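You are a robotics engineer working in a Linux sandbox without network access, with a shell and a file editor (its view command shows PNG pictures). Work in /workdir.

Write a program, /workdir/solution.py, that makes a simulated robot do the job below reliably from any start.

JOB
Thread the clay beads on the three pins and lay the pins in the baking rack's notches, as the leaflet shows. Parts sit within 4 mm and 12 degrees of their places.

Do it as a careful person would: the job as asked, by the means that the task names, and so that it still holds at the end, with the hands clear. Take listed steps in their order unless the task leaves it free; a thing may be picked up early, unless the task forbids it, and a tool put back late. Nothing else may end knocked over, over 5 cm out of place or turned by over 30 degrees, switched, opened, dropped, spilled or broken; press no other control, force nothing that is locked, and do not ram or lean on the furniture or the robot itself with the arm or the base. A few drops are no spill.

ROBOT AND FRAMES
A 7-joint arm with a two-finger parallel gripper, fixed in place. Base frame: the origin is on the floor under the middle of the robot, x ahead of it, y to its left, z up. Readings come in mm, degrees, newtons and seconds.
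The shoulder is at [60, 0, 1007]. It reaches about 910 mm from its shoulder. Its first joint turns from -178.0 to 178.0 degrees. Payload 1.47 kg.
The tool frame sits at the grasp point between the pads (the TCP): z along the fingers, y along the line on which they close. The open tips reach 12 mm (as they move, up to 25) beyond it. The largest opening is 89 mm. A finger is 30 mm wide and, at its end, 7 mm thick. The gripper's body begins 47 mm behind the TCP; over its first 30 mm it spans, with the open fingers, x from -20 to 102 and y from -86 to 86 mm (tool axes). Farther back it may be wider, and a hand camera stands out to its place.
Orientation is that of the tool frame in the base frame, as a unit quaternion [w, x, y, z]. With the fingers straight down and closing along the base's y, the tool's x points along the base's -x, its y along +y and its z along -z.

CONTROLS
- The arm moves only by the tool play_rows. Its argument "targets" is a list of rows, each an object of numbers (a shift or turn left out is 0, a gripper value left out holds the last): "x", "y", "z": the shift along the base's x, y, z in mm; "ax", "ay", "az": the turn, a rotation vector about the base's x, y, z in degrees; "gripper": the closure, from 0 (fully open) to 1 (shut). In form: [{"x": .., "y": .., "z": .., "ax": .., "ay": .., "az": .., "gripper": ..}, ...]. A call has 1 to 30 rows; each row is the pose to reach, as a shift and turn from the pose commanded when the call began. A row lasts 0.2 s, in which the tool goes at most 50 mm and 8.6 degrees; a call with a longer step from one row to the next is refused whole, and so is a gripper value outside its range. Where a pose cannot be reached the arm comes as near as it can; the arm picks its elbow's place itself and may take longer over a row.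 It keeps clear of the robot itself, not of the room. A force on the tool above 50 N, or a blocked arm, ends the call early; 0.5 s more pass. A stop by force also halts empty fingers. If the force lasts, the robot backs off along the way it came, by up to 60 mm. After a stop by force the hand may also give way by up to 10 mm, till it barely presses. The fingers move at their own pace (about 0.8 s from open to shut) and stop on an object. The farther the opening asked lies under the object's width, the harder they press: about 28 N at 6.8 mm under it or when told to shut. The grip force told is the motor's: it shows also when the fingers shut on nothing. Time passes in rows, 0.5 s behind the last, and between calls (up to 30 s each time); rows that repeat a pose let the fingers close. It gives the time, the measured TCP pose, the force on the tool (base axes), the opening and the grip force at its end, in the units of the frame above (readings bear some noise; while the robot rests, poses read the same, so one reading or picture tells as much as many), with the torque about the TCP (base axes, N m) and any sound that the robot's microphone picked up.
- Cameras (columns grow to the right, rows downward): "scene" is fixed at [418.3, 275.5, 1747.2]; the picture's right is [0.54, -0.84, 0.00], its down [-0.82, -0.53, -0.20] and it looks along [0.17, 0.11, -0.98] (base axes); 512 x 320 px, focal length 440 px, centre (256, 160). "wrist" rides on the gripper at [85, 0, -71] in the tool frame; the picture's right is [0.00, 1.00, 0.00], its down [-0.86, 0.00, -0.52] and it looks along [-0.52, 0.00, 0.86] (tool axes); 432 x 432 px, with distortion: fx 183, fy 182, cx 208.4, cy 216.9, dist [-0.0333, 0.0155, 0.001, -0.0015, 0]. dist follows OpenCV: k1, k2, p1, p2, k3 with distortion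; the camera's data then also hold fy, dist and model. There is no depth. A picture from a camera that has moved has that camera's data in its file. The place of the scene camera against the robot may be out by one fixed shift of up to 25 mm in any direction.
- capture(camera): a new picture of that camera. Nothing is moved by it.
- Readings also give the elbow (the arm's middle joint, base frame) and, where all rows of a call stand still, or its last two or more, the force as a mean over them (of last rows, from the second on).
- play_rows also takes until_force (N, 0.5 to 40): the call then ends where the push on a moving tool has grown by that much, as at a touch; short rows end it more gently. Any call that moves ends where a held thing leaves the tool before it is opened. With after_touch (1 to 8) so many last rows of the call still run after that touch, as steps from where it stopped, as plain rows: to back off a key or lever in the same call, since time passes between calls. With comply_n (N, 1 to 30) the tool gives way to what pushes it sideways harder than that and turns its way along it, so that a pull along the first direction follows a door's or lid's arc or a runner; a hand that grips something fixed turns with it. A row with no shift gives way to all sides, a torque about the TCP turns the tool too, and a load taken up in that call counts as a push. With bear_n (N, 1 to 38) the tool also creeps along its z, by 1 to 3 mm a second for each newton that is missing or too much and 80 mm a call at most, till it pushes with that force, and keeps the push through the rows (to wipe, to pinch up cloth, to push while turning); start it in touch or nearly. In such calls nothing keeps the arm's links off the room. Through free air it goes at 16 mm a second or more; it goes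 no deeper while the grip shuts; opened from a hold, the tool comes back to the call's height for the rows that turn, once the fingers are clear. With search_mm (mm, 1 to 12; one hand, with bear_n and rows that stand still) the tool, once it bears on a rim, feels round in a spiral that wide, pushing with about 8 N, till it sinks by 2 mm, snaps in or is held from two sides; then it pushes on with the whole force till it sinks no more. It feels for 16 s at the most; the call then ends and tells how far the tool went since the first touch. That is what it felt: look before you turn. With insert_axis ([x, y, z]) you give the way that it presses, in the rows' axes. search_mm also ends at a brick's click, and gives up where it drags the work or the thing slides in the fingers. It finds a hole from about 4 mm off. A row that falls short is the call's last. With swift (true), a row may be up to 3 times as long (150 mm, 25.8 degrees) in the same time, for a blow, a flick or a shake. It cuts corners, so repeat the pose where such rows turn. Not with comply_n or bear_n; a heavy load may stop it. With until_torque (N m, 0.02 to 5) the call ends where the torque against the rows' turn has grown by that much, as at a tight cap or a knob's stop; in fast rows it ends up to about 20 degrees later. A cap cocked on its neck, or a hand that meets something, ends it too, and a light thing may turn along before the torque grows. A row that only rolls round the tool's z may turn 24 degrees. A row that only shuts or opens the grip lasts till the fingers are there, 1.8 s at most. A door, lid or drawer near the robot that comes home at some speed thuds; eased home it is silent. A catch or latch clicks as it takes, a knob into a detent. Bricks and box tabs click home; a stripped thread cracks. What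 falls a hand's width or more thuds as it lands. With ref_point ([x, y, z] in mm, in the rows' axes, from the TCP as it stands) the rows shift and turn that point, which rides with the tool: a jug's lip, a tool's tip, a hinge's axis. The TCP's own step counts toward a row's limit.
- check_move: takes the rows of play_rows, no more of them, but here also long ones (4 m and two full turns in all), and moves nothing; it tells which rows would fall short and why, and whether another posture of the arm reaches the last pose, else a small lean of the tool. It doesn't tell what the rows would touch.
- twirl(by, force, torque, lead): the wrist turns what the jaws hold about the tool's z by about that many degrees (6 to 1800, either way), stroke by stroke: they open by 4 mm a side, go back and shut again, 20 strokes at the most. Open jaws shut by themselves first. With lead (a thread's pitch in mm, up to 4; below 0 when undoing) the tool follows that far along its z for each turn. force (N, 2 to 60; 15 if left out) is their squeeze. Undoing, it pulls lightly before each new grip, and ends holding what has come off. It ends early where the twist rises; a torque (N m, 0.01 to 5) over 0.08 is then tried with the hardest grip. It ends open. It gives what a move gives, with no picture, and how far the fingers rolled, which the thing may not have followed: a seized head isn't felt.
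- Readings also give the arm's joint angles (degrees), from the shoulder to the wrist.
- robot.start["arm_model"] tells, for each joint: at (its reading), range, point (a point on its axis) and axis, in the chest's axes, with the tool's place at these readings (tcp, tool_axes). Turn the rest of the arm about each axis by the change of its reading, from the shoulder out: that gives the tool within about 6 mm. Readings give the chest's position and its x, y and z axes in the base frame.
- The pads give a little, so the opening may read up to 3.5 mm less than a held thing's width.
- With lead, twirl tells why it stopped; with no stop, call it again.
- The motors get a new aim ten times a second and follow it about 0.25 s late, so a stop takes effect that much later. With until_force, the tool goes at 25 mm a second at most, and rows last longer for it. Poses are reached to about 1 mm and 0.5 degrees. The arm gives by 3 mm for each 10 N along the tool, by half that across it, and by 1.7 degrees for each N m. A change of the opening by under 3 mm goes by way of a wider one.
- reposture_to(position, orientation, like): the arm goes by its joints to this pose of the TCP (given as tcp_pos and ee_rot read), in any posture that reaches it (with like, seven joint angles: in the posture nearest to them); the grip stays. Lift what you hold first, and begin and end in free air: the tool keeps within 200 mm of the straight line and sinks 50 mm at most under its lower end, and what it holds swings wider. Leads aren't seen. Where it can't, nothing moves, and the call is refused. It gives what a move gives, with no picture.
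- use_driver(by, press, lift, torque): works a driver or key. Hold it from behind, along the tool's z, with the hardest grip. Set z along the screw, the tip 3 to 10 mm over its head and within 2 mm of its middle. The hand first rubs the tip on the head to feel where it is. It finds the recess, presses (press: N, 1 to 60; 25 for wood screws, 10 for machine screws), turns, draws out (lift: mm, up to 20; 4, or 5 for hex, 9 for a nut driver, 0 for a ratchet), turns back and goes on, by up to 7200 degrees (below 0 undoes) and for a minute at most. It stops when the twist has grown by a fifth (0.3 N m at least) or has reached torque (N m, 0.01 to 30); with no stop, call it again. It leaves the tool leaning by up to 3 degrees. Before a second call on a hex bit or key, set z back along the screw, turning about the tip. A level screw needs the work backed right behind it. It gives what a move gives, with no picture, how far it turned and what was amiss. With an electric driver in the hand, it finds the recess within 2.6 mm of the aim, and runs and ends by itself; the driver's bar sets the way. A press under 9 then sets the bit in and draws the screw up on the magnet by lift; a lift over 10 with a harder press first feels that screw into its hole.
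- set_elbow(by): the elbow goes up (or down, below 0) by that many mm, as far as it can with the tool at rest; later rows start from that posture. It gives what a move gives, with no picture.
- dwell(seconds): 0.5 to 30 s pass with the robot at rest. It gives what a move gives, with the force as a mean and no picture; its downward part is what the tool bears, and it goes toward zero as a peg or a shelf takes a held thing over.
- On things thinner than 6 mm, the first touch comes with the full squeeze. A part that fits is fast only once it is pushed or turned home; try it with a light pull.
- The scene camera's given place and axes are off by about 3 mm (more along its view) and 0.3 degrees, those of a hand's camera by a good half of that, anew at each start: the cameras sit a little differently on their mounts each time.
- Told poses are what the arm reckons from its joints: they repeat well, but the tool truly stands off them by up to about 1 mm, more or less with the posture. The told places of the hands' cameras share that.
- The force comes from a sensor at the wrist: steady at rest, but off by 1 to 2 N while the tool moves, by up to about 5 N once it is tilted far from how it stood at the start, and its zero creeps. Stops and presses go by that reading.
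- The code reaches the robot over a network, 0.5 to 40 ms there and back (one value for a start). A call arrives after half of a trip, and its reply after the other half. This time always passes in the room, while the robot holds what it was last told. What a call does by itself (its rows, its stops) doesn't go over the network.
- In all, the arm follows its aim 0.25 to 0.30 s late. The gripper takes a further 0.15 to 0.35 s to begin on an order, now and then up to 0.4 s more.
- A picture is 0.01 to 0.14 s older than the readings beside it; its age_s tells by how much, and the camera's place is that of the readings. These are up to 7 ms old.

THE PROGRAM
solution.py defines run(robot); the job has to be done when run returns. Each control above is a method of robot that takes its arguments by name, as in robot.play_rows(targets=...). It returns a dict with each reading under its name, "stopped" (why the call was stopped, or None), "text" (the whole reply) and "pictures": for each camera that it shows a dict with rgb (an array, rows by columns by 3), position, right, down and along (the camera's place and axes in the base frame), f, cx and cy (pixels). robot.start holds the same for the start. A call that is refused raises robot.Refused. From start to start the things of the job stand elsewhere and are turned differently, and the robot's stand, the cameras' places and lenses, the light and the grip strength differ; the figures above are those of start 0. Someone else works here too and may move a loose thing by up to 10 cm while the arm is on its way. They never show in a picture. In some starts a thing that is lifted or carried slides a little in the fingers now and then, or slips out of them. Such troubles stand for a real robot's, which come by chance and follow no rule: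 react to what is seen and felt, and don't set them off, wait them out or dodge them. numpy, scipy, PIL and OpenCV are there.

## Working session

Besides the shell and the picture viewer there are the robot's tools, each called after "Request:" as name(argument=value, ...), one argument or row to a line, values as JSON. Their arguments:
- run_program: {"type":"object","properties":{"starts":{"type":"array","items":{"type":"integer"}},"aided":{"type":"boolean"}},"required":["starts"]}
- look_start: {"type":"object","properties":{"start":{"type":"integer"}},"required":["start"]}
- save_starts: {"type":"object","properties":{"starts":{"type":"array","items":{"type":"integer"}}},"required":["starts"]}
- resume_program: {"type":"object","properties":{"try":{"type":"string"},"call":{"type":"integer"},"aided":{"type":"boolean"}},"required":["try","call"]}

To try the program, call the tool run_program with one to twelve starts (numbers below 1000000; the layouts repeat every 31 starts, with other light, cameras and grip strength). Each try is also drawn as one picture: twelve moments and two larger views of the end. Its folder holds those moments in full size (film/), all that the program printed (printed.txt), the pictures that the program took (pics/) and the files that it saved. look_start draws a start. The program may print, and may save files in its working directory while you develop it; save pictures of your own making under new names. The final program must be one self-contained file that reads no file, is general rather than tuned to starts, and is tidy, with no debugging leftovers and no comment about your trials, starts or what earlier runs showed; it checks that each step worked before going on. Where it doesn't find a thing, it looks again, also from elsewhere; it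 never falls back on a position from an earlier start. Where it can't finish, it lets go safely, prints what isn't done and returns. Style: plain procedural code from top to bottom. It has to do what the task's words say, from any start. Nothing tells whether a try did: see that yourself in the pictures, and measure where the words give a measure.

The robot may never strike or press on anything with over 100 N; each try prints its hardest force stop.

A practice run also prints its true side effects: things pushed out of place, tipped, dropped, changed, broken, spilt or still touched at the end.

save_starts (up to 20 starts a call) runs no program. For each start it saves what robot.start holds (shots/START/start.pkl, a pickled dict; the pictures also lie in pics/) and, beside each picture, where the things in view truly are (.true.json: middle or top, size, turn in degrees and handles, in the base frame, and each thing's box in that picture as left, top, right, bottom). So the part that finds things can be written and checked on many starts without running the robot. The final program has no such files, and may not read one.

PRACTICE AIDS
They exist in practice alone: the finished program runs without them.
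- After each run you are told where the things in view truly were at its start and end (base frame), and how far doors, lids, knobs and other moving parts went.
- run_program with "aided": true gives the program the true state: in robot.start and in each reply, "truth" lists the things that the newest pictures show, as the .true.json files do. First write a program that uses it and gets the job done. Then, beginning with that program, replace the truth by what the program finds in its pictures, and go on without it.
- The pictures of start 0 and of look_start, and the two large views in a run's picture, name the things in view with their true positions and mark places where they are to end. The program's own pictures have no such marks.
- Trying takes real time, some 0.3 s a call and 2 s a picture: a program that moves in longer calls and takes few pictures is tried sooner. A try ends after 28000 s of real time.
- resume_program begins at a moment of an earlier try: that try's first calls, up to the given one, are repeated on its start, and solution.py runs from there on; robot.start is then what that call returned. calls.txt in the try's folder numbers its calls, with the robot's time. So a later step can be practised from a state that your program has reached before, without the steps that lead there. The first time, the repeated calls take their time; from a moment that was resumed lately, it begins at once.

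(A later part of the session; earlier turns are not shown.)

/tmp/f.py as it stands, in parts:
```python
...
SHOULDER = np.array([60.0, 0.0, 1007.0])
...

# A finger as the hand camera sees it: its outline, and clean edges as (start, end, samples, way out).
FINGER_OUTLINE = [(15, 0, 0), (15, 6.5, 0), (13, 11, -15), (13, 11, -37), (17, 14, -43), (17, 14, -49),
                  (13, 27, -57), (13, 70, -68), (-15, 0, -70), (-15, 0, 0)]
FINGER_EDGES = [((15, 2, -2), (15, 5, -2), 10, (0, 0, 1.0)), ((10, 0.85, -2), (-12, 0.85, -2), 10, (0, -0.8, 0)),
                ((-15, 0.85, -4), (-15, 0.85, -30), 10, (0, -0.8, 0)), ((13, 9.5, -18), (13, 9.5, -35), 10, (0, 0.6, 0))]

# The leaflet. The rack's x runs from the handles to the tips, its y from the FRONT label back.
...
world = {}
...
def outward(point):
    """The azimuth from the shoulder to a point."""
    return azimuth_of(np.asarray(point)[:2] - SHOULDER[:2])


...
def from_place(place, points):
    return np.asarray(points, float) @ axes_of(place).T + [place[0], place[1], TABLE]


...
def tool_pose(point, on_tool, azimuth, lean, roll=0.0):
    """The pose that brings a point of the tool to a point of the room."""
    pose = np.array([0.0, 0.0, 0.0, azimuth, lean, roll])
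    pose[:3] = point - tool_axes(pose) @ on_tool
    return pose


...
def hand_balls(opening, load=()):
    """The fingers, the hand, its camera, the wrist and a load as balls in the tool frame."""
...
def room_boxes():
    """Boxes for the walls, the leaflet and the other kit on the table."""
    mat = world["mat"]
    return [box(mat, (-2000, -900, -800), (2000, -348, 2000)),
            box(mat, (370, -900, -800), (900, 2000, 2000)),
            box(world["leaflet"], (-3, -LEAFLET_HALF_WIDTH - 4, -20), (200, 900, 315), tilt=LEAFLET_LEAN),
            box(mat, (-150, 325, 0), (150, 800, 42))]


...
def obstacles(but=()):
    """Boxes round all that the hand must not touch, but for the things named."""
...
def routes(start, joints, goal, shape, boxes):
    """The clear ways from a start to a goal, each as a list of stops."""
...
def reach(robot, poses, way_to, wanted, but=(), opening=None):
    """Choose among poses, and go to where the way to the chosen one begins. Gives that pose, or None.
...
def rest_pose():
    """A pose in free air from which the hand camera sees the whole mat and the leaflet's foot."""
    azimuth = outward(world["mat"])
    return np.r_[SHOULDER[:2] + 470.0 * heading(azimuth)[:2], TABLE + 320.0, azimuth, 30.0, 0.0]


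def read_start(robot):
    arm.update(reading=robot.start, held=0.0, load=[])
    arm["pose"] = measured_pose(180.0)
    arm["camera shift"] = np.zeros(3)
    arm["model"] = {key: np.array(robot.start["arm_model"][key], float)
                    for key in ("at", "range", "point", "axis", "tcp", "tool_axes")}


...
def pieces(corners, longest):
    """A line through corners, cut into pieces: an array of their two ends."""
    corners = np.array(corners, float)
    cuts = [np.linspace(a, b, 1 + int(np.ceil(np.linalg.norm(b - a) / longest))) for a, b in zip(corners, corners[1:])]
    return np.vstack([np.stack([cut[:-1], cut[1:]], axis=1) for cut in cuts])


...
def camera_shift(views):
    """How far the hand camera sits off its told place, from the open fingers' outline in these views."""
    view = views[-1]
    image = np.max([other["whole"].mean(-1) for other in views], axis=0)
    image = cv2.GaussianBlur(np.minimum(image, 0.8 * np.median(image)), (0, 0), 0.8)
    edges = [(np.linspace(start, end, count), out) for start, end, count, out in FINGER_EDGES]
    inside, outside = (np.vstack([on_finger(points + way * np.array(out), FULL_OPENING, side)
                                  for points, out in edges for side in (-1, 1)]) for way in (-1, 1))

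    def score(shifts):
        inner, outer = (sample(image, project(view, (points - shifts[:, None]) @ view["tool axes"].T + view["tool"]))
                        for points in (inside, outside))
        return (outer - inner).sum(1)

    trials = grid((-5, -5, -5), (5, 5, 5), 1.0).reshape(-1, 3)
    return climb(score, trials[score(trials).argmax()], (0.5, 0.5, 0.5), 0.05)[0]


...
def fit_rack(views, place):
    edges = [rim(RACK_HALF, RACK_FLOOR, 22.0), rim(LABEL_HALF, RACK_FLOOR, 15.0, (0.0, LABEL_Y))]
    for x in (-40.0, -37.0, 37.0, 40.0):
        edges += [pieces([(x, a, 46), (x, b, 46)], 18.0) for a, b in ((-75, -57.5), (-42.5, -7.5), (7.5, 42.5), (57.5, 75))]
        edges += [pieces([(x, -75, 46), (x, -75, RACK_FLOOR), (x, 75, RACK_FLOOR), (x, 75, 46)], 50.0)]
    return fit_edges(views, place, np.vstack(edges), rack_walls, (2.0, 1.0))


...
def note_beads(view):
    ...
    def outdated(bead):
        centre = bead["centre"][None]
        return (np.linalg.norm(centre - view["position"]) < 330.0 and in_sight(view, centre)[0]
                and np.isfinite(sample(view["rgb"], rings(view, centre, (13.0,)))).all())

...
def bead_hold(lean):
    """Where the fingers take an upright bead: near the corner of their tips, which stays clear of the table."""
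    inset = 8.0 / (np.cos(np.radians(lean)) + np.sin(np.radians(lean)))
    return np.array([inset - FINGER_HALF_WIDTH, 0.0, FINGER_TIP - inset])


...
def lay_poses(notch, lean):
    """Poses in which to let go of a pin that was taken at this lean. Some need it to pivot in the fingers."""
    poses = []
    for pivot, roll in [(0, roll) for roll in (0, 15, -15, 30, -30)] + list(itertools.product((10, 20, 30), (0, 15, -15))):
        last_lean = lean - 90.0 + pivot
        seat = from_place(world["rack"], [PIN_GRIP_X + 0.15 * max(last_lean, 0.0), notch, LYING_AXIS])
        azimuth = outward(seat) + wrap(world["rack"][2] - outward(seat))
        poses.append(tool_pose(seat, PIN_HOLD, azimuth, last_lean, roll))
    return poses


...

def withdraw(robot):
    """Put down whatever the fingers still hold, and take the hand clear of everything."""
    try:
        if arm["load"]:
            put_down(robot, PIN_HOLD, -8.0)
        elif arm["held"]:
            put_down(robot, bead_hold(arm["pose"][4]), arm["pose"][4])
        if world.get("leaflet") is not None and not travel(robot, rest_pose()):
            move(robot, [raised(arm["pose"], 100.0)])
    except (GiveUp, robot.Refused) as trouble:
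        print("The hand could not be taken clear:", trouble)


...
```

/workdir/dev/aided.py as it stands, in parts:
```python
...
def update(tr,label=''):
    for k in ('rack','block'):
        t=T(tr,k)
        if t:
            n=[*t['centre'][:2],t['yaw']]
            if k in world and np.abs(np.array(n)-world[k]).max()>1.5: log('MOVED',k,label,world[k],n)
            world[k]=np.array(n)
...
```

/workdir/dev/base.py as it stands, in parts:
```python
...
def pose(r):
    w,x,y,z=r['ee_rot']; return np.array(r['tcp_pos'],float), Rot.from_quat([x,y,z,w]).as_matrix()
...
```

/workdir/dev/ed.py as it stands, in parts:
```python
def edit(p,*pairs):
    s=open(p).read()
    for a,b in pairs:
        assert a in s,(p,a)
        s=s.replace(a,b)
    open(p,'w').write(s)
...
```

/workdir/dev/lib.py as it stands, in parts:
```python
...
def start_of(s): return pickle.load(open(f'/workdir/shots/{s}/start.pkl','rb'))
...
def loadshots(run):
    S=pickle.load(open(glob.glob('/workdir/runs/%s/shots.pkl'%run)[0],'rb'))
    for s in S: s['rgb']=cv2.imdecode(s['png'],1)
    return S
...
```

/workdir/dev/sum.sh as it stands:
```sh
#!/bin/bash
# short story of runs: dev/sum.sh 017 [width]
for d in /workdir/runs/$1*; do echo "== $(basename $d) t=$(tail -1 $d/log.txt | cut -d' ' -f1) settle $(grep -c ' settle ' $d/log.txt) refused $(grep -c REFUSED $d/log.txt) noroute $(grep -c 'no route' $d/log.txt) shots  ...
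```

```bash
cd /workdir && for d in runs/035*; do echo == $d; grep -E "DROP|STAND|PUT|MISSED|NO REACH|BUMP|CRASH|NOT THR|GONE" $d/log.txt | cut -c1-110 | head -24; done; awk 'length>120{print FILENAME": "FNR": "$0}' /tmp/f.py
```

```text
== runs/035_start27
33 NO REACH 1
35 DROP test None
35 NO REACH 0
35 DROP test None
39 DROP test [521.8, -170.1, 767.5, -131.5, 60.0, 0.0]
49 PUT DOWN
58 DROP done
== runs/035_start4
37 DROP test [409.4, -142.4, 767.5, 67.6, 60.0, 0.0]
49 PUT DOWN
58 DROP done
59 NO REACH 1
61 DROP test None
65 DROP test [475.7, -245.8, 767.5, 80.7, 60.0, 0.0]
74 PUT DOWN
82 DROP done
/tmp/f.py: 28:                 ((-15, 0.85, -4), (-15, 0.85, -30), 10, (0, -0.8, 0)), ((13, 9.5, -18), (13, 9.5, -35), 10, (0, 0.6, 0))]
/tmp/f.py: 807:     guess, nearest = (np.r_[from_place(world["mat"], spot)[:2], world["mat"][2]] for spot in ([130, 20, 0], [70, -40, 0]))
/tmp/f.py: 847:         edges += [pieces([(x, a, 46), (x, b, 46)], 18.0) for a, b in ((-75, -57.5), (-42.5, -7.5), (7.5, 42.5), (57.5, 75))]
/tmp/f.py: 1027:     probes = ((outer - 1.5, -0.2), (outer + 1.5, 0.2), ((outer + inner) / 2.0, 0.2), (inner - 1.5, 0.6), (inner + 1.5, -0.6))
/tmp/f.py: 1151:     return (tool_pose(bead["centre"], bead_hold(lean), outward(bead["centre"]) + aside, lean) for aside, lean in options)
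/tmp/f.py: 1351:     for pivot, roll in [(0, roll) for roll in (0, 15, -15, 30, -30)] + list(itertools.product((10, 20, 30), (0, 15, -15))):
/tmp/f.py: 1459:     """Grip a laid pin or its beads from above, at x, and shift that along the rack. Tells whether the hand got there."""
/tmp/f.py: 1526:             hole = min(world["standing"], key=lambda y: np.linalg.norm(from_place(world["block"], [0, y, 0]) - SHOULDER))
```

```bash
cd /workdir && python3 - <<'E'
import sys; sys.path.insert(0,'dev')
from ed import *
edit('src/a_head.py',('''FINGER_EDGES = [((15, 2, -2), (15, 5, -2), 10, (0, 0, 1.0)), ((10, 0.85, -2), (-12, 0.85, -2), 10, (0, -0.8, 0)),
                ((-15, 0.85, -4), (-15, 0.85, -30), 10, (0, -0.8, 0)), ((13, 9.5, -18), (13, 9.5, -35), 10, (0, 0.6, 0))]
''','''FINGER_EDGES = [((15, 2, -2), (15, 5, -2), (0, 0, 1.0)), ((10, 0.85, -2), (-12, 0.85, -2), (0, -0.8, 0)),
                ((-15, 0.85, -4), (-15, 0.85, -30), (0, -0.8, 0)), ((13, 9.5, -18), (13, 9.5, -35), (0, 0.6, 0))]
'''),('(start, end, samples, way out)','(start, end, way out)'))
edit('src/d_see.py',('edges = [(np.linspace(start, end, count), out) for start, end, count, out in FINGER_EDGES]','edges = [(np.linspace(start, end, 10), out) for start, end, out in FINGER_EDGES]'))
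edit('src/e_mat.py',('''    guess, nearest = (np.r_[from_place(world["mat"], spot)[:2], world["mat"][2]] for spot in ([130, 20, 0], [70, -40, 0]))
''','''    mat = world["mat"]
    guess, nearest = (np.r_[from_place(mat, spot)[:2], mat[2]] for spot in ([130, 20, 0], [70, -40, 0]))
'''),('''    for x in (-40.0, -37.0, 37.0, 40.0):
        edges += [pieces([(x, a, 46), (x, b, 46)], 18.0) for a, b in ((-75, -57.5), (-42.5, -7.5), (7.5, 42.5), (57.5, 75))]
''','''    between_notches = ((-75, -57.5), (-42.5, -7.5), (7.5, 42.5), (57.5, 75))
    for x in (-40.0, -37.0, 37.0, 40.0):
        edges += [pieces([(x, a, 46), (x, b, 46)], 18.0) for a, b in between_notches]
'''))
edit('src/f_beads.py',('''    probes = ((outer - 1.5, -0.2), (outer + 1.5, 0.2), ((outer + inner) / 2.0, 0.2), (inner - 1.5, 0.6), (inner + 1.5, -0.6))
''','''    probes = ((outer - 1.5, -0.2), (outer + 1.5, 0.2), ((outer + inner) / 2.0, 0.2),
              (inner - 1.5, 0.6), (inner + 1.5, -0.6))
'''))
edit('src/h_beads.py',('''    return (tool_pose(bead["centre"], bead_hold(lean), outward(bead["centre"]) + aside, lean) for aside, lean in options)
''','''    centre = bead["centre"]
    return (tool_pose(centre, bead_hold(lean), outward(centre) + aside, lean) for aside, lean in options)
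'''))
edit('src/i_pins.py',('''    poses = []
    for pivot, roll in [(0, roll) for roll in (0, 15, -15, 30, -30)] + list(itertools.product((10, 20, 30), (0, 15, -15))):
''','''    poses, rolls = [], (0, 15, -15, 30, -30)
    for pivot, roll in [*itertools.product((0,), rolls), *itertools.product((10, 20, 30), rolls[:3])]:
'''),('''"""Grip a laid pin or its beads from above, at x, and shift that along the rack. Tells whether the hand got there."""''','''"""Grip a laid pin or its beads from above, at x, and shift that along the rack. Tells whether it was in reach."""'''),
('''            hole = min(world["standing"], key=lambda y: np.linalg.norm(from_place(world["block"], [0, y, 0]) - SHOULDER))
''','''            hole = nearest_pin()
'''),('''def withdraw(robot):''','''def nearest_pin():
    """The hole of the standing pin that is nearest to the arm, so that no other is in the way."""
    return min(world["standing"], key=lambda y: np.linalg.norm(from_place(world["block"], [0, y, 0]) - SHOULDER))


def withdraw(robot):'''))
E
python3 dev/final.py /tmp/f.py; cat > /tmp/t.py <<'E'
exec(open('/workdir/dev/lib.py').read())
S=loadshots('034_start27'); s=S[7]; world.update(s['world']); world['beads']=[b for b in world['beads'] if b['colour']!='yellow']
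class R: start=start_of(27)
read_start(R)
shape=hand_balls(20.3); p=np.array([458.3,126.9,817.9,-71.2,60,0]); j=np.array([44.0,54,4,95,126,-79,-26])
r=next(routes(p,j,rest_pose(),shape,obstacles()),None); print([np.round(x[1]) for x in r])
r=next(routes(rest_pose(),r[-1][1],np.array([480.7,-85.1,817.7,-55.2,-18,0]),shape,obstacles()),None); print([np.round(x[1]) for x in r])
E
python3 /tmp/t.py; dev/mk.sh
```

```text
unused top: []
UNDEFINED in laid_beads {'offsets'}
lines 1547 long: []Traceback (most recent call last):
  File "/tmp/t.py", line 6, in <module>
    r=next(routes(p,j,rest_pose(),shape,obstacles()),None); print([np.round(x[1]) for x in r])
                                                                                           ^
TypeError: 'NoneType' object is not iterable
```

Request:
run_program(
  starts=[38,39,40,41,42,43,44,45,46,47,48,49],
  aided=true,
)

```text
start 38: the program ran to its end; ended at 631 s after 481 calls; force stops 0; side effects: none; picture: runs/036_start38/film.png
truly, at the start (base frame, mm): steel baking rack middle [581.0, -122.0, 763.0], turned -179.0 degrees; baking pin middle [564.0, 58.0, 818.0], turned -96.0 degrees; red clay bead middle [394.0, -242.0, 750.0], turned -105.0 degrees; white clay bead middle [669.0, -282.0, 750.0], turned -77.0 degrees; red clay bead middle [433.0, -162.0, 750.0], turned 39.0 degrees; baking pin middle [614.0, 53.0, 818.0], turned -96.0 degrees; blue clay bead middle [680.0, -58.0, 750.0], turned 54.0 degrees; yellow clay bead middle [664.0, -351.0, 750.0], turned 110.0 degrees; green clay bead middle [533.0, -289.0, 750.0], turned 176.0 degrees; baking pin middle [664.0, 48.0, 818.0], turned -96.0 degrees; orange clay bead middle [605.0, -432.0, 750.0], turned -49.0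 degrees; purple clay bead middle [607.0, -274.0, 750.0], turned -25.0 degrees; white clay bead middle [693.0, -124.0, 750.0], turned -134.0 degrees; dark green clay log middle [541.0, 259.0, 760.0], turned -110.0 degrees; small red clay log middle [512.0, 358.0, 760.0], turned -35.0 degrees; curved blue clay log middle [626.0, 286.0, 760.0], turned -165.0 degrees
truly, at the end (base frame, mm): steel baking rack middle [583.0, -122.0, 763.0], turned -179.0 degrees; baking pin middle [596.0, -172.0, 774.0], turned 90.0 degrees; red clay bead middle [559.0, -72.0, 773.0], turned 91.0 degrees; white clay bead middle [560.0, -172.0, 773.0], turned 90.0 degrees; red clay bead middle [603.0, -72.0, 773.0], turned 90.0 degrees; baking pin middle [595.0, -122.0, 774.0], turned 91.0 degrees; blue clay bead middle [604.0, -121.0, 773.0], turned 91.0 degrees; yellow clay bead middle [580.0, -122.0, 773.0], turned -89.0 degrees; green clay bead middle [560.0, -122.0, 773.0], turned -89.0 degrees; baking pin middle [594.0, -72.0, 774.0], turned 90.0 degrees; orange clay bead middle [605.0, -172.0, 773.0], turned 90.0 degrees; purple clay bead middle [580.0, -172.0, 773.0], turned 90.0 degrees; white clay bead middle [579.0, -72.0, 773.0], turned 90.0 degrees; drilled pin block middle [614.0, 53.0, 754.0], turned -96.0 degrees; bead leaflet middle [867.0, -178.0, 873.0], turned -90.0 degrees
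Done: the pin with orange, purple, white in its notches
Done: the pin with blue, yellow, green in its notches
Done: the pin with red, white, red in its notches

start 39: the program ran to its end; ended at 660 s after 484 calls; force stops 0; side effects: none; picture: runs/036_start39/film.png
truly, at the start (base frame, mm): steel baking rack middle [685.0, -131.0, 763.0], turned -77.0 degrees; baking pin middle [615.0, 2.0, 818.0], turned -64.0 degrees; red clay bead middle [629.0, -279.0, 750.0], turned -46.0 degrees; white clay bead middle [611.0, -340.0, 750.0], turned 152.0 degrees; red clay bead middle [805.0, -341.0, 750.0], turned 101.0 degrees; baking pin middle [660.0, 24.0, 818.0], turned -64.0 degrees; blue clay bead middle [698.0, -438.0, 750.0], turned 19.0 degrees; yellow clay bead middle [679.0, -290.0, 750.0], turned -84.0 degrees; green clay bead middle [600.0, -226.0, 750.0], turned -174.0 degrees; baking pin middle [705.0, 45.0, 818.0], turned -64.0 degrees; orange clay bead middle [730.0, -230.0, 750.0], turned 22.0 degrees; purple clay bead middle [493.0, -261.0, 750.0], turned -67.0 degrees; white clay bead middle [490.0, -178.0, 750.0], turned 132.0 degrees
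truly, at the end (base frame, mm): steel baking rack middle [684.0, -131.0, 763.0], turned -77.0 degrees; baking pin middle [730.0, -108.0, 774.0], turned -167.0 degrees; red clay bead middle [631.0, -125.0, 773.0], turned -167.0 degrees; white clay bead middle [738.0, -143.0, 773.0], turned 13.0 degrees; red clay bead middle [640.0, -167.0, 773.0], turned 13.0 degrees; baking pin middle [681.0, -119.0, 774.0], turned -167.0 degrees; blue clay bead middle [679.0, -111.0, 773.0], turned -167.0 degrees; yellow clay bead middle [684.0, -133.0, 773.0], turned -167.0 degrees; green clay bead middle [690.0, -157.0, 773.0], turned 12.0 degrees; baking pin middle [632.0, -130.0, 774.0], turned -167.0 degrees; orange clay bead middle [728.0, -99.0, 773.0], turned -167.0 degrees; purple clay bead middle [733.0, -124.0, 773.0], turned -167.0 degrees; white clay bead middle [636.0, -147.0, 773.0], turned 13.0 degrees; drilled pin block middle [660.0, 24.0, 754.0], turned -64.0 degrees; bead leaflet middle [907.0, -86.0, 873.0], turned -91.0 degrees
The pin slipped out of the fingers.
The pin slipped out of the fingers.
Done: the pin with orange, purple, white in its notches
Done: the pin with blue, yellow, green in its notches
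Done: the pin with red, white, red in its notches

start 40: the program ran to its end; ended at 549 s after 396 calls; force stops 0; side effects: none; picture: runs/036_start40/film.png
truly, at the start (base frame, mm): steel baking rack middle [701.0, -57.0, 763.0], turned -82.0 degrees; baking pin middle [661.0, 61.0, 818.0], turned -88.0 degrees; red clay bead middle [660.0, -220.0, 750.0], turned -27.0 degrees; white clay bead middle [568.0, 115.0, 750.0], turned 48.0 degrees; red clay bead middle [683.0, -173.0, 750.0], turned -137.0 degrees; baking pin middle [711.0, 63.0, 818.0], turned -88.0 degrees; blue clay bead middle [576.0, -7.0, 750.0], turned 19.0 degrees; yellow clay bead middle [485.0, -66.0, 750.0], turned -30.0 degrees; green clay bead middle [674.0, -305.0, 750.0], turned -84.0 degrees; baking pin middle [761.0, 64.0, 818.0], turned -88.0 degrees; orange clay bead middle [783.0, -240.0, 750.0], turned 20.0 degrees; purple clay bead middle [459.0, -198.0, 750.0], turned 173.0 degrees; white clay bead middle [614.0, -310.0, 750.0], turned 94.0 degrees; drilled pin block middle [711.0, 63.0, 754.0], turned -88.0 degrees
truly, at the end (base frame, mm): steel baking rack middle [701.0, -57.0, 763.0], turned -82.0 degrees; baking pin middle [749.0, -38.0, 774.0], turned -172.0 degrees; red clay bead middle [648.0, -43.0, 773.0], turned -172.0 degrees; white clay bead middle [754.0, -73.0, 773.0], turned 8.0 degrees; red clay bead middle [655.0, -87.0, 773.0], turned -172.0 degrees; baking pin middle [699.0, -44.0, 774.0], turned -172.0 degrees; blue clay bead middle [698.0, -36.0, 773.0], turned -172.0 degrees; yellow clay bead middle [701.0, -60.0, 773.0], turned -172.0 degrees; green clay bead middle [704.0, -79.0, 773.0], turned -172.0 degrees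; baking pin middle [650.0, -52.0, 774.0], turned -172.0 degrees; orange clay bead middle [747.0, -29.0, 773.0], turned 8.0 degrees; purple clay bead middle [751.0, -53.0, 773.0], turned -172.0 degrees; white clay bead middle [652.0, -67.0, 773.0], turned 8.0 degrees; drilled pin block middle [711.0, 63.0, 754.0], turned -88.0 degrees; bead leaflet middle [915.0, -4.0, 873.0], turned -90.0 degrees
Done: the pin with orange, purple, white in its notches
Done: the pin with blue, yellow, green in its notches
Done: the pin with red, white, red in its notches

start 41: the program ran to its end; ended at 572 s after 413 calls; force stops 0; side effects: none; picture: runs/036_start41/film.png
truly, at the start (base frame, mm): steel baking rack middle [433.0, -82.0, 763.0], turned 144.0 degrees; baking pin middle [572.0, 85.0, 818.0], turned -76.0 degrees; red clay bead middle [626.0, -9.0, 750.0], turned 84.0 degrees; white clay bead middle [553.0, -189.0, 750.0], turned -119.0 degrees; red clay bead middle [668.0, -59.0, 750.0], turned -92.0 degrees; baking pin middle [621.0, 97.0, 818.0], turned -76.0 degrees; blue clay bead middle [598.0, -92.0, 750.0], turned 87.0 degrees; yellow clay bead middle [627.0, -276.0, 750.0], turned 113.0 degrees; green clay bead middle [676.0, -246.0, 750.0], turned -80.0 degrees; baking pin middle [669.0, 109.0, 818.0], turned -76.0 degrees; orange clay bead middle [739.0, -215.0, 750.0], turned -77.0 degrees; purple clay bead middle [692.0, -14.0, 750.0], turned 27.0 degrees; white clay bead middle [591.0, -332.0, 750.0], turned -90.0 degrees; drilled pin block middle [621.0, 97.0, 754.0], turned -76.0 degrees; medium red clay log middle [625.0, 258.0, 760.0], turned 40.0 degrees
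truly, at the end (base frame, mm): steel baking rack middle [434.0, -83.0, 763.0], turned 144.0 degrees; baking pin middle [413.0, -129.0, 774.0], turned 54.0 degrees; red clay bead middle [444.0, -28.0, 773.0], turned -126.0 degrees; white clay bead middle [384.0, -109.0, 773.0], turned 54.0 degrees; red clay bead middle [480.0, -54.0, 773.0], turned 54.0 degrees; baking pin middle [444.0, -89.0, 774.0], turned 54.0 degrees; blue clay bead middle [451.0, -94.0, 773.0], turned -126.0 degrees; yellow clay bead middle [431.0, -81.0, 773.0], turned -126.0 degrees; green clay bead middle [415.0, -68.0, 773.0], turned 54.0 degrees; baking pin middle [472.0, -49.0, 774.0], turned 54.0 degrees; orange clay bead middle [420.0, -135.0, 773.0], turned 54.0 degrees; purple clay bead middle [401.0, -120.0, 773.0], turned -126.0 degrees; white clay bead middle [460.0, -40.0, 773.0], turned 54.0 degrees; drilled pin block middle [621.0, 97.0, 754.0], turned -76.0 degrees; bead leaflet middle [876.0, -85.0, 873.0], turned -90.0 degrees
Done: the pin with orange, purple, white in its notches
Done: the pin with blue, yellow, green in its notches
Done: the pin with red, white, red in its notches

start 42: the program ran to its end; ended at 587 s after 433 calls; force stops 0; side effects: none; picture: runs/036_start42/film.png
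truly, at the start (base frame, mm): steel baking rack middle [607.0, -209.0, 763.0], turned -99.0 degrees; baking pin middle [618.0, -10.0, 818.0], turned -72.0 degrees; red clay bead middle [515.0, -438.0, 750.0], turned 153.0 degrees; white clay bead middle [470.0, -281.0, 750.0], turned 63.0 degrees; red clay bead middle [706.0, -356.0, 750.0], turned 38.0 degrees; baking pin middle [665.0, 5.0, 818.0], turned -72.0 degrees; blue clay bead middle [741.0, -169.0, 750.0], turned 108.0 degrees; yellow clay bead middle [467.0, -192.0, 750.0], turned 151.0 degrees; green clay bead middle [542.0, -382.0, 750.0], turned -146.0 degrees; baking pin middle [713.0, 20.0, 818.0], turned -72.0 degrees; orange clay bead middle [493.0, -92.0, 750.0], turned -31.0 degrees; purple clay bead middle [613.0, -451.0, 750.0], turned -36.0 degrees; white clay bead middle [634.0, -91.0, 750.0], turned -173.0 degrees
truly, at the end (base frame, mm): steel baking rack middle [607.0, -209.0, 763.0], turned -99.0 degrees; baking pin middle [659.0, -204.0, 774.0], turned 171.0 degrees; red clay bead middle [562.0, -180.0, 773.0], turned -9.0 degrees; white clay bead middle [558.0, -205.0, 773.0], turned -9.0 degrees; red clay bead middle [555.0, -225.0, 773.0], turned -9.0 degrees; baking pin middle [610.0, -197.0, 774.0], turned 171.0 degrees; blue clay bead middle [611.0, -188.0, 773.0], turned -9.0 degrees; yellow clay bead middle [607.0, -213.0, 773.0], turned -9.0 degrees; green clay bead middle [604.0, -233.0, 773.0], turned 171.0 degrees; baking pin middle [560.0, -189.0, 774.0], turned 171.0 degrees; orange clay bead middle [660.0, -196.0, 773.0], turned 171.0 degrees; purple clay bead middle [657.0, -220.0, 773.0], turned 171.0 degrees; white clay bead middle [654.0, -240.0, 773.0],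 turned -9.0 degrees; drilled pin block middle [665.0, 5.0, 754.0], turned -72.0 degrees; bead leaflet middle [879.0, -217.0, 873.0], turned -89.0 degrees; medium red clay log middle [625.0, 158.0, 760.0], turned 40.0 degrees
The pin slipped out of the fingers.
Done: the pin with orange, purple, white in its notches
Done: the pin with blue, yellow, green in its notches
Done: the pin with red, white, red in its notches

start 43: the program ran to its end; ended at 627 s after 469 calls; force stops 0; side effects: none; picture: runs/036_start43/film.png
truly, at the start (base frame, mm): steel baking rack middle [494.0, -123.0, 763.0], turned 165.0 degrees; baking pin middle [667.0, -104.0, 818.0], turned -89.0 degrees; red clay bead middle [611.0, -201.0, 750.0], turned -106.0 degrees; white clay bead middle [631.0, -271.0, 750.0], turned 180.0 degrees; red clay bead middle [735.0, -362.0, 750.0], turned -89.0 degrees; baking pin middle [717.0, -103.0, 818.0], turned -89.0 degrees; blue clay bead middle [527.0, -414.0, 750.0], turned 102.0 degrees; yellow clay bead middle [774.0, -213.0, 750.0], turned 175.0 degrees; green clay bead middle [618.0, -405.0, 750.0], turned -123.0 degrees; baking pin middle [767.0, -102.0, 818.0], turned -89.0 degrees; orange clay bead middle [475.0, -470.0, 750.0], turned 0.0 degrees; purple clay bead middle [438.0, -298.0, 750.0], turned 113.0 degrees; white clay bead middle [538.0, -536.0, 750.0], turned 174.0 degrees
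truly, at the end (base frame, mm): steel baking rack middle [495.0, -124.0, 763.0], turned 165.0 degrees; baking pin middle [494.0, -175.0, 774.0], turned 74.0 degrees; red clay bead middle [529.0, -82.0, 773.0], turned 74.0 degrees; white clay bead middle [505.0, -75.0, 773.0], turned -106.0 degrees; red clay bead middle [486.0, -70.0, 773.0], turned 74.0 degrees; baking pin middle [506.0, -127.0, 774.0], turned 75.0 degrees; blue clay bead middle [515.0, -130.0, 773.0], turned -105.0 degrees; yellow clay bead middle [491.0, -124.0, 773.0], turned -105.0 degrees; green clay bead middle [472.0, -118.0, 773.0], turned 74.0 degrees; baking pin middle [521.0, -79.0, 774.0], turned 74.0 degrees; orange clay bead middle [502.0, -178.0, 773.0], turned -106.0 degrees; purple clay bead middle [479.0, -171.0, 773.0], turned -106.0 degrees; white clay bead middle [459.0, -166.0, 773.0], turned 75.0 degrees; drilled pin block middle [717.0, -103.0, 754.0], turned -89.0 degrees; medium red clay log middle [675.0, 108.0, 760.0], turned 40.0 degrees
Done: the pin with orange, purple, white in its notches
Done: the pin with blue, yellow, green in its notches
Done: the pin with red, white, red in its notches

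start 44: the program ran to its end; ended at 636 s after 471 calls; force stops 0; side effects: none; picture: runs/036_start44/film.png
truly, at the start (base frame, mm): steel baking rack middle [622.0, -185.0, 763.0], turned -90.0 degrees; baking pin middle [591.0, -40.0, 818.0], turned -78.0 degrees; red clay bead middle [572.0, -275.0, 750.0], turned 120.0 degrees; white clay bead middle [426.0, -413.0, 750.0], turned 87.0 degrees; red clay bead middle [700.0, -508.0, 750.0], turned 55.0 degrees; baking pin middle [640.0, -30.0, 818.0], turned -78.0 degrees; blue clay bead middle [470.0, -157.0, 750.0], turned -120.0 degrees; yellow clay bead middle [523.0, -90.0, 750.0], turned 30.0 degrees; green clay bead middle [574.0, -109.0, 750.0], turned -168.0 degrees; baking pin middle [689.0, -20.0, 818.0], turned -78.0 degrees; orange clay bead middle [631.0, -358.0, 750.0], turned 174.0 degrees; purple clay bead middle [566.0, -359.0, 750.0], turned -30.0 degrees; white clay bead middle [508.0, -412.0, 750.0], turned 33.0 degrees
truly, at the end (base frame, mm): steel baking rack middle [622.0, -185.0, 763.0], turned -90.0 degrees; baking pin middle [672.0, -174.0, 774.0], turned 179.0 degrees; red clay bead middle [572.0, -164.0, 773.0], turned 0.0 degrees; white clay bead middle [572.0, -188.0, 773.0], turned 0.0 degrees; red clay bead middle [572.0, -208.0, 773.0], turned 0.0 degrees; baking pin middle [623.0, -173.0, 774.0], turned -180.0 degrees; blue clay bead middle [622.0, -164.0, 773.0], turned -180.0 degrees; yellow clay bead middle [622.0, -189.0, 773.0], turned -1.0 degrees; green clay bead middle [623.0, -209.0, 773.0], turned 180.0 degrees; baking pin middle [572.0, -173.0, 774.0], turned 180.0 degrees; orange clay bead middle [672.0, -165.0, 773.0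], turned -1.0 degrees; purple clay bead middle [672.0, -190.0, 773.0], turned 179.0 degrees; white clay bead middle [672.0, -210.0, 773.0], turned -1.0 degrees; drilled pin block middle [640.0, -30.0, 754.0], turned -78.0 degrees; bead leaflet middle [875.0, -179.0, 873.0], turned -87.0 degrees; medium red clay log middle [625.0, 157.0, 760.0], turned 40.0 degrees
Done: the pin with orange, purple, white in its notches
Done: the pin with blue, yellow, green in its notches
Done: the pin with red, white, red in its notches

start 45: the program ran to its end; ended at 593 s after 447 calls; force stops 0; side effects: none; picture: runs/036_start45/film.png
truly, at the start (base frame, mm): steel baking rack middle [616.0, -212.0, 763.0], turned 87.0 degrees; baking pin middle [587.0, 52.0, 818.0], turned -96.0 degrees; red clay bead middle [408.0, -80.0, 750.0], turned 83.0 degrees; white clay bead middle [653.0, -340.0, 750.0], turned 121.0 degrees; red clay bead middle [483.0, -145.0, 750.0], turned 136.0 degrees; baking pin middle [637.0, 47.0, 818.0], turned -96.0 degrees; blue clay bead middle [480.0, -225.0, 750.0], turned 101.0 degrees; yellow clay bead middle [598.0, -325.0, 750.0], turned 16.0 degrees; green clay bead middle [611.0, -75.0, 750.0], turned 69.0 degrees; baking pin middle [686.0, 41.0, 818.0], turned -96.0 degrees; orange clay bead middle [619.0, -115.0, 750.0], turned 178.0 degrees; purple clay bead middle [450.0, -418.0, 750.0], turned 85.0 degrees; white clay bead middle [738.0, -119.0, 750.0], turned -83.0 degrees; drilled pin block middle [637.0, 47.0, 754.0], turned -96.0 degrees
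truly, at the end (base frame, mm): steel baking rack middle [676.0, -231.0, 763.0], turned 88.0 degrees; baking pin middle [626.0, -240.0, 774.0], turned -2.0 degrees; red clay bead middle [726.0, -252.0, 773.0], turned 178.0 degrees; white clay bead middle [727.0, -229.0, 773.0], turned -2.0 degrees; red clay bead middle [728.0, -209.0, 773.0], turned 178.0 degrees; baking pin middle [676.0, -241.0, 774.0], turned -2.0 degrees; blue clay bead middle [676.0, -250.0, 773.0], turned 178.0 degrees; yellow clay bead middle [676.0, -227.0, 773.0], turned 178.0 degrees; green clay bead middle [677.0, -207.0, 773.0], turned 178.0 degrees; baking pin middle [726.0, -243.0, 774.0], turned -2.0 degrees; orange clay bead middle [626.0, -249.0, 773.0], turned 178.0 degrees; purple clay bead middle [626.0, -225.0, 773.0], turned 178.0 degrees; white clay bead middle [627.0, -205.0, 773.0], turned -2.0 degrees; drilled pin block middle [637.0, 47.0, 754.0], turned -96.0 degrees; bead leaflet middle [873.0, -141.0, 873.0], turned -91.0 degrees
Done: the pin with orange, purple, white in its notches
Done: the pin with blue, yellow, green in its notches
Done: the pin with red, white, red in its notches

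start 46: the program ran to its end; ended at 670 s after 497 calls; force stops 0; side effects: none; picture: runs/036_start46/film.png
truly, at the start (base frame, mm): steel baking rack middle [613.0, -174.0, 763.0], turned -3.0 degrees; baking pin middle [623.0, 49.0, 818.0], turned -109.0 degrees; red clay bead middle [726.0, -325.0, 750.0], turned -122.0 degrees; white clay bead middle [451.0, -181.0, 750.0], turned 177.0 degrees; red clay bead middle [630.0, -350.0, 750.0], turned -121.0 degrees; baking pin middle [670.0, 33.0, 818.0], turned -109.0 degrees; blue clay bead middle [503.0, -150.0, 750.0], turned 172.0 degrees; yellow clay bead middle [723.0, -127.0, 750.0], turned 23.0 degrees; green clay bead middle [708.0, -223.0, 750.0], turned 30.0 degrees; baking pin middle [717.0, 17.0, 818.0], turned -109.0 degrees; orange clay bead middle [739.0, -68.0, 750.0], turned 165.0 degrees; purple clay bead middle [443.0, -237.0, 750.0], turned -169.0 degrees; white clay bead middle [495.0, -280.0, 750.0], turned -91.0 degrees; drilled pin block middle [670.0, 33.0, 754.0], turned -109.0 degrees
truly, at the end (base frame, mm): steel baking rack middle [613.0, -174.0, 763.0], turned -3.0 degrees; baking pin middle [604.0, -124.0, 774.0], turned -93.0 degrees; red clay bead middle [590.0, -223.0, 773.0], turned -93.0 degrees; white clay bead middle [615.0, -224.0, 773.0], turned 87.0 degrees; red clay bead middle [635.0, -225.0, 773.0], turned -93.0 degrees; baking pin middle [602.0, -173.0, 774.0], turned -93.0 degrees; blue clay bead middle [593.0, -173.0, 773.0], turned 87.0 degrees; yellow clay bead middle [617.0, -174.0, 773.0], turned -93.0 degrees; green clay bead middle [637.0, -175.0, 773.0], turned 87.0 degrees; baking pin middle [599.0, -223.0, 774.0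], turned -93.0 degrees; orange clay bead middle [595.0, -123.0, 773.0], turned 87.0 degrees; purple clay bead middle [620.0, -125.0, 773.0], turned -93.0 degrees; white clay bead middle [640.0, -126.0, 773.0], turned -93.0 degrees; drilled pin block middle [670.0, 33.0, 754.0], turned -109.0 degrees; bead leaflet middle [876.0, -135.0, 873.0], turned -90.0 degrees
Done: the pin with orange, purple, white in its notches
Done: the pin with blue, yellow, green in its notches
Done: the pin with red, white, red in its notches

start 47: the program ran to its end; ended at 578 s after 429 calls; force stops 0; side effects: none; picture: runs/036_start47/film.png
truly, at the start (base frame, mm): steel baking rack middle [674.0, -213.0, 763.0], turned -95.0 degrees; baking pin middle [628.0, -60.0, 818.0], turned -91.0 degrees; red clay bead middle [689.0, 23.0, 750.0], turned 80.0 degrees; white clay bead middle [594.0, -361.0, 750.0], turned -171.0 degrees; red clay bead middle [458.0, -161.0, 750.0], turned -107.0 degrees; baking pin middle [678.0, -61.0, 818.0], turned -91.0 degrees; blue clay bead middle [597.0, -318.0, 750.0], turned -159.0 degrees; yellow clay bead middle [553.0, -353.0, 750.0], turned 90.0 degrees; green clay bead middle [672.0, -313.0, 750.0], turned -35.0 degrees; baking pin middle [728.0, -62.0, 818.0], turned -91.0 degrees; orange clay bead middle [716.0, -359.0, 750.0], turned -98.0 degrees; purple clay bead middle [427.0, -291.0, 750.0], turned -94.0 degrees; white clay bead middle [501.0, -239.0, 750.0], turned -151.0 degrees; dark green clay log middle [541.0, 209.0, 760.0], turned -110.0 degrees; medium red clay log middle [625.0, 158.0, 760.0], turned 40.0 degrees; curved blue clay log middle [626.0, 236.0, 760.0], turned -165.0 degrees
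truly, at the end (base frame, mm): steel baking rack middle [674.0, -211.0, 763.0], turned -96.0 degrees; baking pin middle [725.0, -204.0, 774.0], turned 174.0 degrees; red clay bead middle [626.0, -186.0, 773.0], turned -6.0 degrees; white clay bead middle [623.0, -209.0, 773.0], turned 174.0 degrees; red clay bead middle [621.0, -229.0, 773.0], turned 174.0 degrees; baking pin middle [675.0, -199.0, 774.0], turned 174.0 degrees; blue clay bead middle [676.0, -190.0, 773.0], turned 174.0 degrees; yellow clay bead middle [673.0, -214.0, 773.0], turned -6.0 degrees; green clay bead middle [671.0, -234.0, 773.0], turned 174.0 degrees; baking pin middle [625.0, -195.0, 774.0], turned 174.0 degrees; orange clay bead middle [726.0, -197.0, 773.0], turned 174.0 degrees; purple clay bead middle [723.0, -220.0, 773.0], turned 174.0 degrees; white clay bead middle [721.0, -240.0, 773.0], turned 174.0 degrees; drilled pin block middle [679.0, -62.0, 754.0], turned -91.0 degrees; bead leaflet middle [876.0, -185.0, 873.0], turned -90.0 degrees; medium red clay log middle [625.0, 158.0, 760.0], turned 40.0 degrees
Done: the pin with orange, purple, white in its notches
Done: the pin with blue, yellow, green in its notches
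Done: the pin with red, white, red in its notches

start 48: the program ran to its end; ended at 566 s after 409 calls; force stops 0; side effects: none; picture: runs/036_start48/film.png
truly, at the start (base frame, mm): steel baking rack middle [623.0, -230.0, 763.0], turned -97.0 degrees; baking pin middle [626.0, -15.0, 818.0], turned -71.0 degrees; red clay bead middle [410.0, -349.0, 750.0], turned 58.0 degrees; white clay bead middle [563.0, -407.0, 750.0], turned 52.0 degrees; red clay bead middle [446.0, -145.0, 750.0], turned -158.0 degrees; baking pin middle [673.0, 2.0, 818.0], turned -71.0 degrees; blue clay bead middle [628.0, -122.0, 750.0], turned -165.0 degrees; yellow clay bead middle [500.0, -170.0, 750.0], turned -144.0 degrees; green clay bead middle [670.0, -370.0, 750.0], turned -124.0 degrees; baking pin middle [721.0, 18.0, 818.0], turned -71.0 degrees; orange clay bead middle [528.0, -109.0, 750.0], turned 17.0 degrees; purple clay bead middle [611.0, -356.0, 750.0], turned -7.0 degrees; white clay bead middle [641.0, -433.0, 750.0], turned 35.0 degrees
truly, at the end (base frame, mm): steel baking rack middle [623.0, -230.0, 763.0], turned -97.0 degrees; baking pin middle [674.0, -224.0, 774.0], turned 173.0 degrees; red clay bead middle [571.0, -248.0, 773.0], turned -7.0 degrees; white clay bead middle [670.0, -260.0, 773.0], turned -7.0 degrees; red clay bead middle [576.0, -204.0, 773.0], turned -7.0 degrees; baking pin middle [624.0, -218.0, 774.0], turned 173.0 degrees; blue clay bead middle [626.0, -209.0, 773.0], turned 173.0 degrees; yellow clay bead middle [622.0, -233.0, 773.0], turned 173.0 degrees; green clay bead middle [620.0, -253.0, 773.0], turned 173.0 degrees; baking pin middle [575.0, -213.0, 774.0], turned 173.0 degrees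; orange clay bead middle [675.0, -215.0, 773.0], turned 173.0 degrees; purple clay bead middle [672.0, -240.0, 773.0], turned 173.0 degrees; white clay bead middle [573.0, -228.0, 773.0], turned -7.0 degrees; drilled pin block middle [674.0, 2.0, 754.0], turned -71.0 degrees; bead leaflet middle [873.0, -208.0, 873.0], turned -90.0 degrees; medium red clay log middle [625.0, 158.0, 760.0], turned 40.0 degrees
Done: the pin with orange, purple, white in its notches
Done: the pin with blue, yellow, green in its notches
Done: the pin with red, white, red in its notches

start 49: the program ran to its end; ended at 543 s after 412 calls; force stops 0; side effects: none; picture: runs/036_start49/film.png
truly, at the start (base frame, mm): steel baking rack middle [647.0, -199.0, 763.0], turned -115.0 degrees; baking pin middle [454.0, -46.0, 818.0], turned -71.0 degrees; red clay bead middle [711.0, -400.0, 750.0], turned -62.0 degrees; white clay bead middle [655.0, -335.0, 750.0], turned 63.0 degrees; red clay bead middle [486.0, -356.0, 750.0], turned -28.0 degrees; baking pin middle [501.0, -30.0, 818.0], turned -71.0 degrees; blue clay bead middle [459.0, -178.0, 750.0], turned -115.0 degrees; yellow clay bead middle [511.0, -175.0, 750.0], turned -97.0 degrees; green clay bead middle [614.0, -457.0, 750.0], turned -154.0 degrees; baking pin middle [548.0, -14.0, 818.0], turned -71.0 degrees; orange clay bead middle [414.0, -249.0, 750.0], turned 69.0 degrees; purple clay bead middle [518.0, -411.0, 750.0], turned -75.0 degrees; white clay bead middle [744.0, -450.0, 750.0], turned 69.0 degrees; dark green clay log middle [541.0, 208.0, 760.0], turned -110.0 degrees; small red clay log middle [513.0, 308.0, 760.0], turned -35.0 degrees; drilled pin block middle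 [501.0, -30.0, 754.0], turned -71.0 degrees
truly, at the end (base frame, mm): steel baking rack middle [647.0, -198.0, 763.0], turned -115.0 degrees; baking pin middle [698.0, -210.0, 774.0], turned 155.0 degrees; red clay bead middle [611.0, -159.0, 773.0], turned 155.0 degrees; white clay bead middle [683.0, -241.0, 773.0], turned -24.0 degrees; red clay bead middle [593.0, -199.0, 773.0], turned 155.0 degrees; baking pin middle [653.0, -188.0, 774.0], turned 155.0 degrees; blue clay bead middle [657.0, -180.0, 773.0], turned 155.0 degrees; yellow clay bead middle [646.0, -202.0, 773.0], turned 155.0 degrees; green clay bead middle [638.0, -220.0, 773.0], turned 155.0 degrees; baking pin middle [607.0, -167.0, 774.0], turned 155.0 degrees; orange clay bead middle [701.0, -202.0, 773.0], turned -25.0 degrees; purple clay bead middle [692.0, -223.0, 773.0], turned 155.0 degrees; white clay bead middle [601.0, -181.0, 773.0], turned -25.0 degrees; drilled pin block middle [501.0, -29.0, 754.0], turned -71.0 degrees; bead leaflet middle [876.0, -185.0, 873.0], turned -90.0 degrees; medium red clay log middle [625.0, 157.0, 760.0], turned 40.0 degrees
Done: the pin with orange, purple, white in its notches
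Done: the pin with blue, yellow, green in its notches
Done: the pin with red, white, red in its notches
```

```bash
cd /workdir; dev/sum.sh 036 130 10
```

```text
== 036_start38 t=631 settle 2 refused 12 noroute 0 shots 79 slides 3
631 JUDGE OK 1.67
== 036_start39 t=660 settle 7 refused 2 noroute 0 shots 85 slides 5
158 SLIPPED pin time_s: 158.0 | tcp_pos: [602.1, 2.2, 967.0] | ee_rot: [-0.001, 0.794, 0.001, 0.608] | contact_force: [-2.8, 0.8, 
191 SLIPPED pin time_s: 190.7 | tcp_pos: [601.5, 1.9, 954.4] | ee_rot: [-0.002, 0.793, 0.0, 0.609] | contact_force: [-2.2, 0.7, 1.
273 GONE blue [697.5, -437.5, 750.0]
660 JUDGE OK 2.32
== 036_start40 t=549 settle 4 refused 1 noroute 0 shots 70 slides 3
549 JUDGE OK 2.30
== 036_start41 t=572 settle 3 refused 1 noroute 5 shots 72 slides 3
278 MISSED
572 JUDGE OK 2.98
== 036_start42 t=587 settle 2 refused 8 noroute 1 shots 74 slides 3
334 SLIPPED pin time_s: 333.8 | tcp_pos: [654.1, 5.7, 947.6] | ee_rot: [-0.001, 0.792, 0.006, 0.61] | contact_force: [1.0, 0.7, 0.
587 JUDGE OK 2.34
== 036_start43 t=627 settle 1 refused 8 noroute 5 shots 84 slides 4
121 EARLY STOP -10.41 37.00
121 NOT THREADED 47.41
217 MISSED
224 SEARCH blue
627 JUDGE OK 2.55
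== 036_start44 t=636 settle 15 refused 9 noroute 0 shots 79 slides 6
636 JUDGE OK 2.50
== 036_start45 t=593 settle 4 refused 7 noroute 3 shots 78 slides 5
36 MOVED rack [9.5, 9.0, 0.9] 0.04 err [-58.4, 20.4, -0.4]
40 FOUND rack [677.8, -229.2, 88.0] err [1.8, 1.8, 0.0]
593 JUDGE OK 3.03
== 036_start46 t=670 settle 4 refused 5 noroute 0 shots 88 slides 9
670 JUDGE OK 2.12
== 036_start47 t=578 settle 9 refused 4 noroute 0 shots 73 slides 4
578 JUDGE OK 2.25
== 036_start48 t=566 settle 2 refused 6 noroute 0 shots 70 slides 3
566 JUDGE OK 2.00
== 036_start49 t=542 settle 2 refused 2 noroute 6 shots 70 slides 3
542 JUDGE OK 2.66
```

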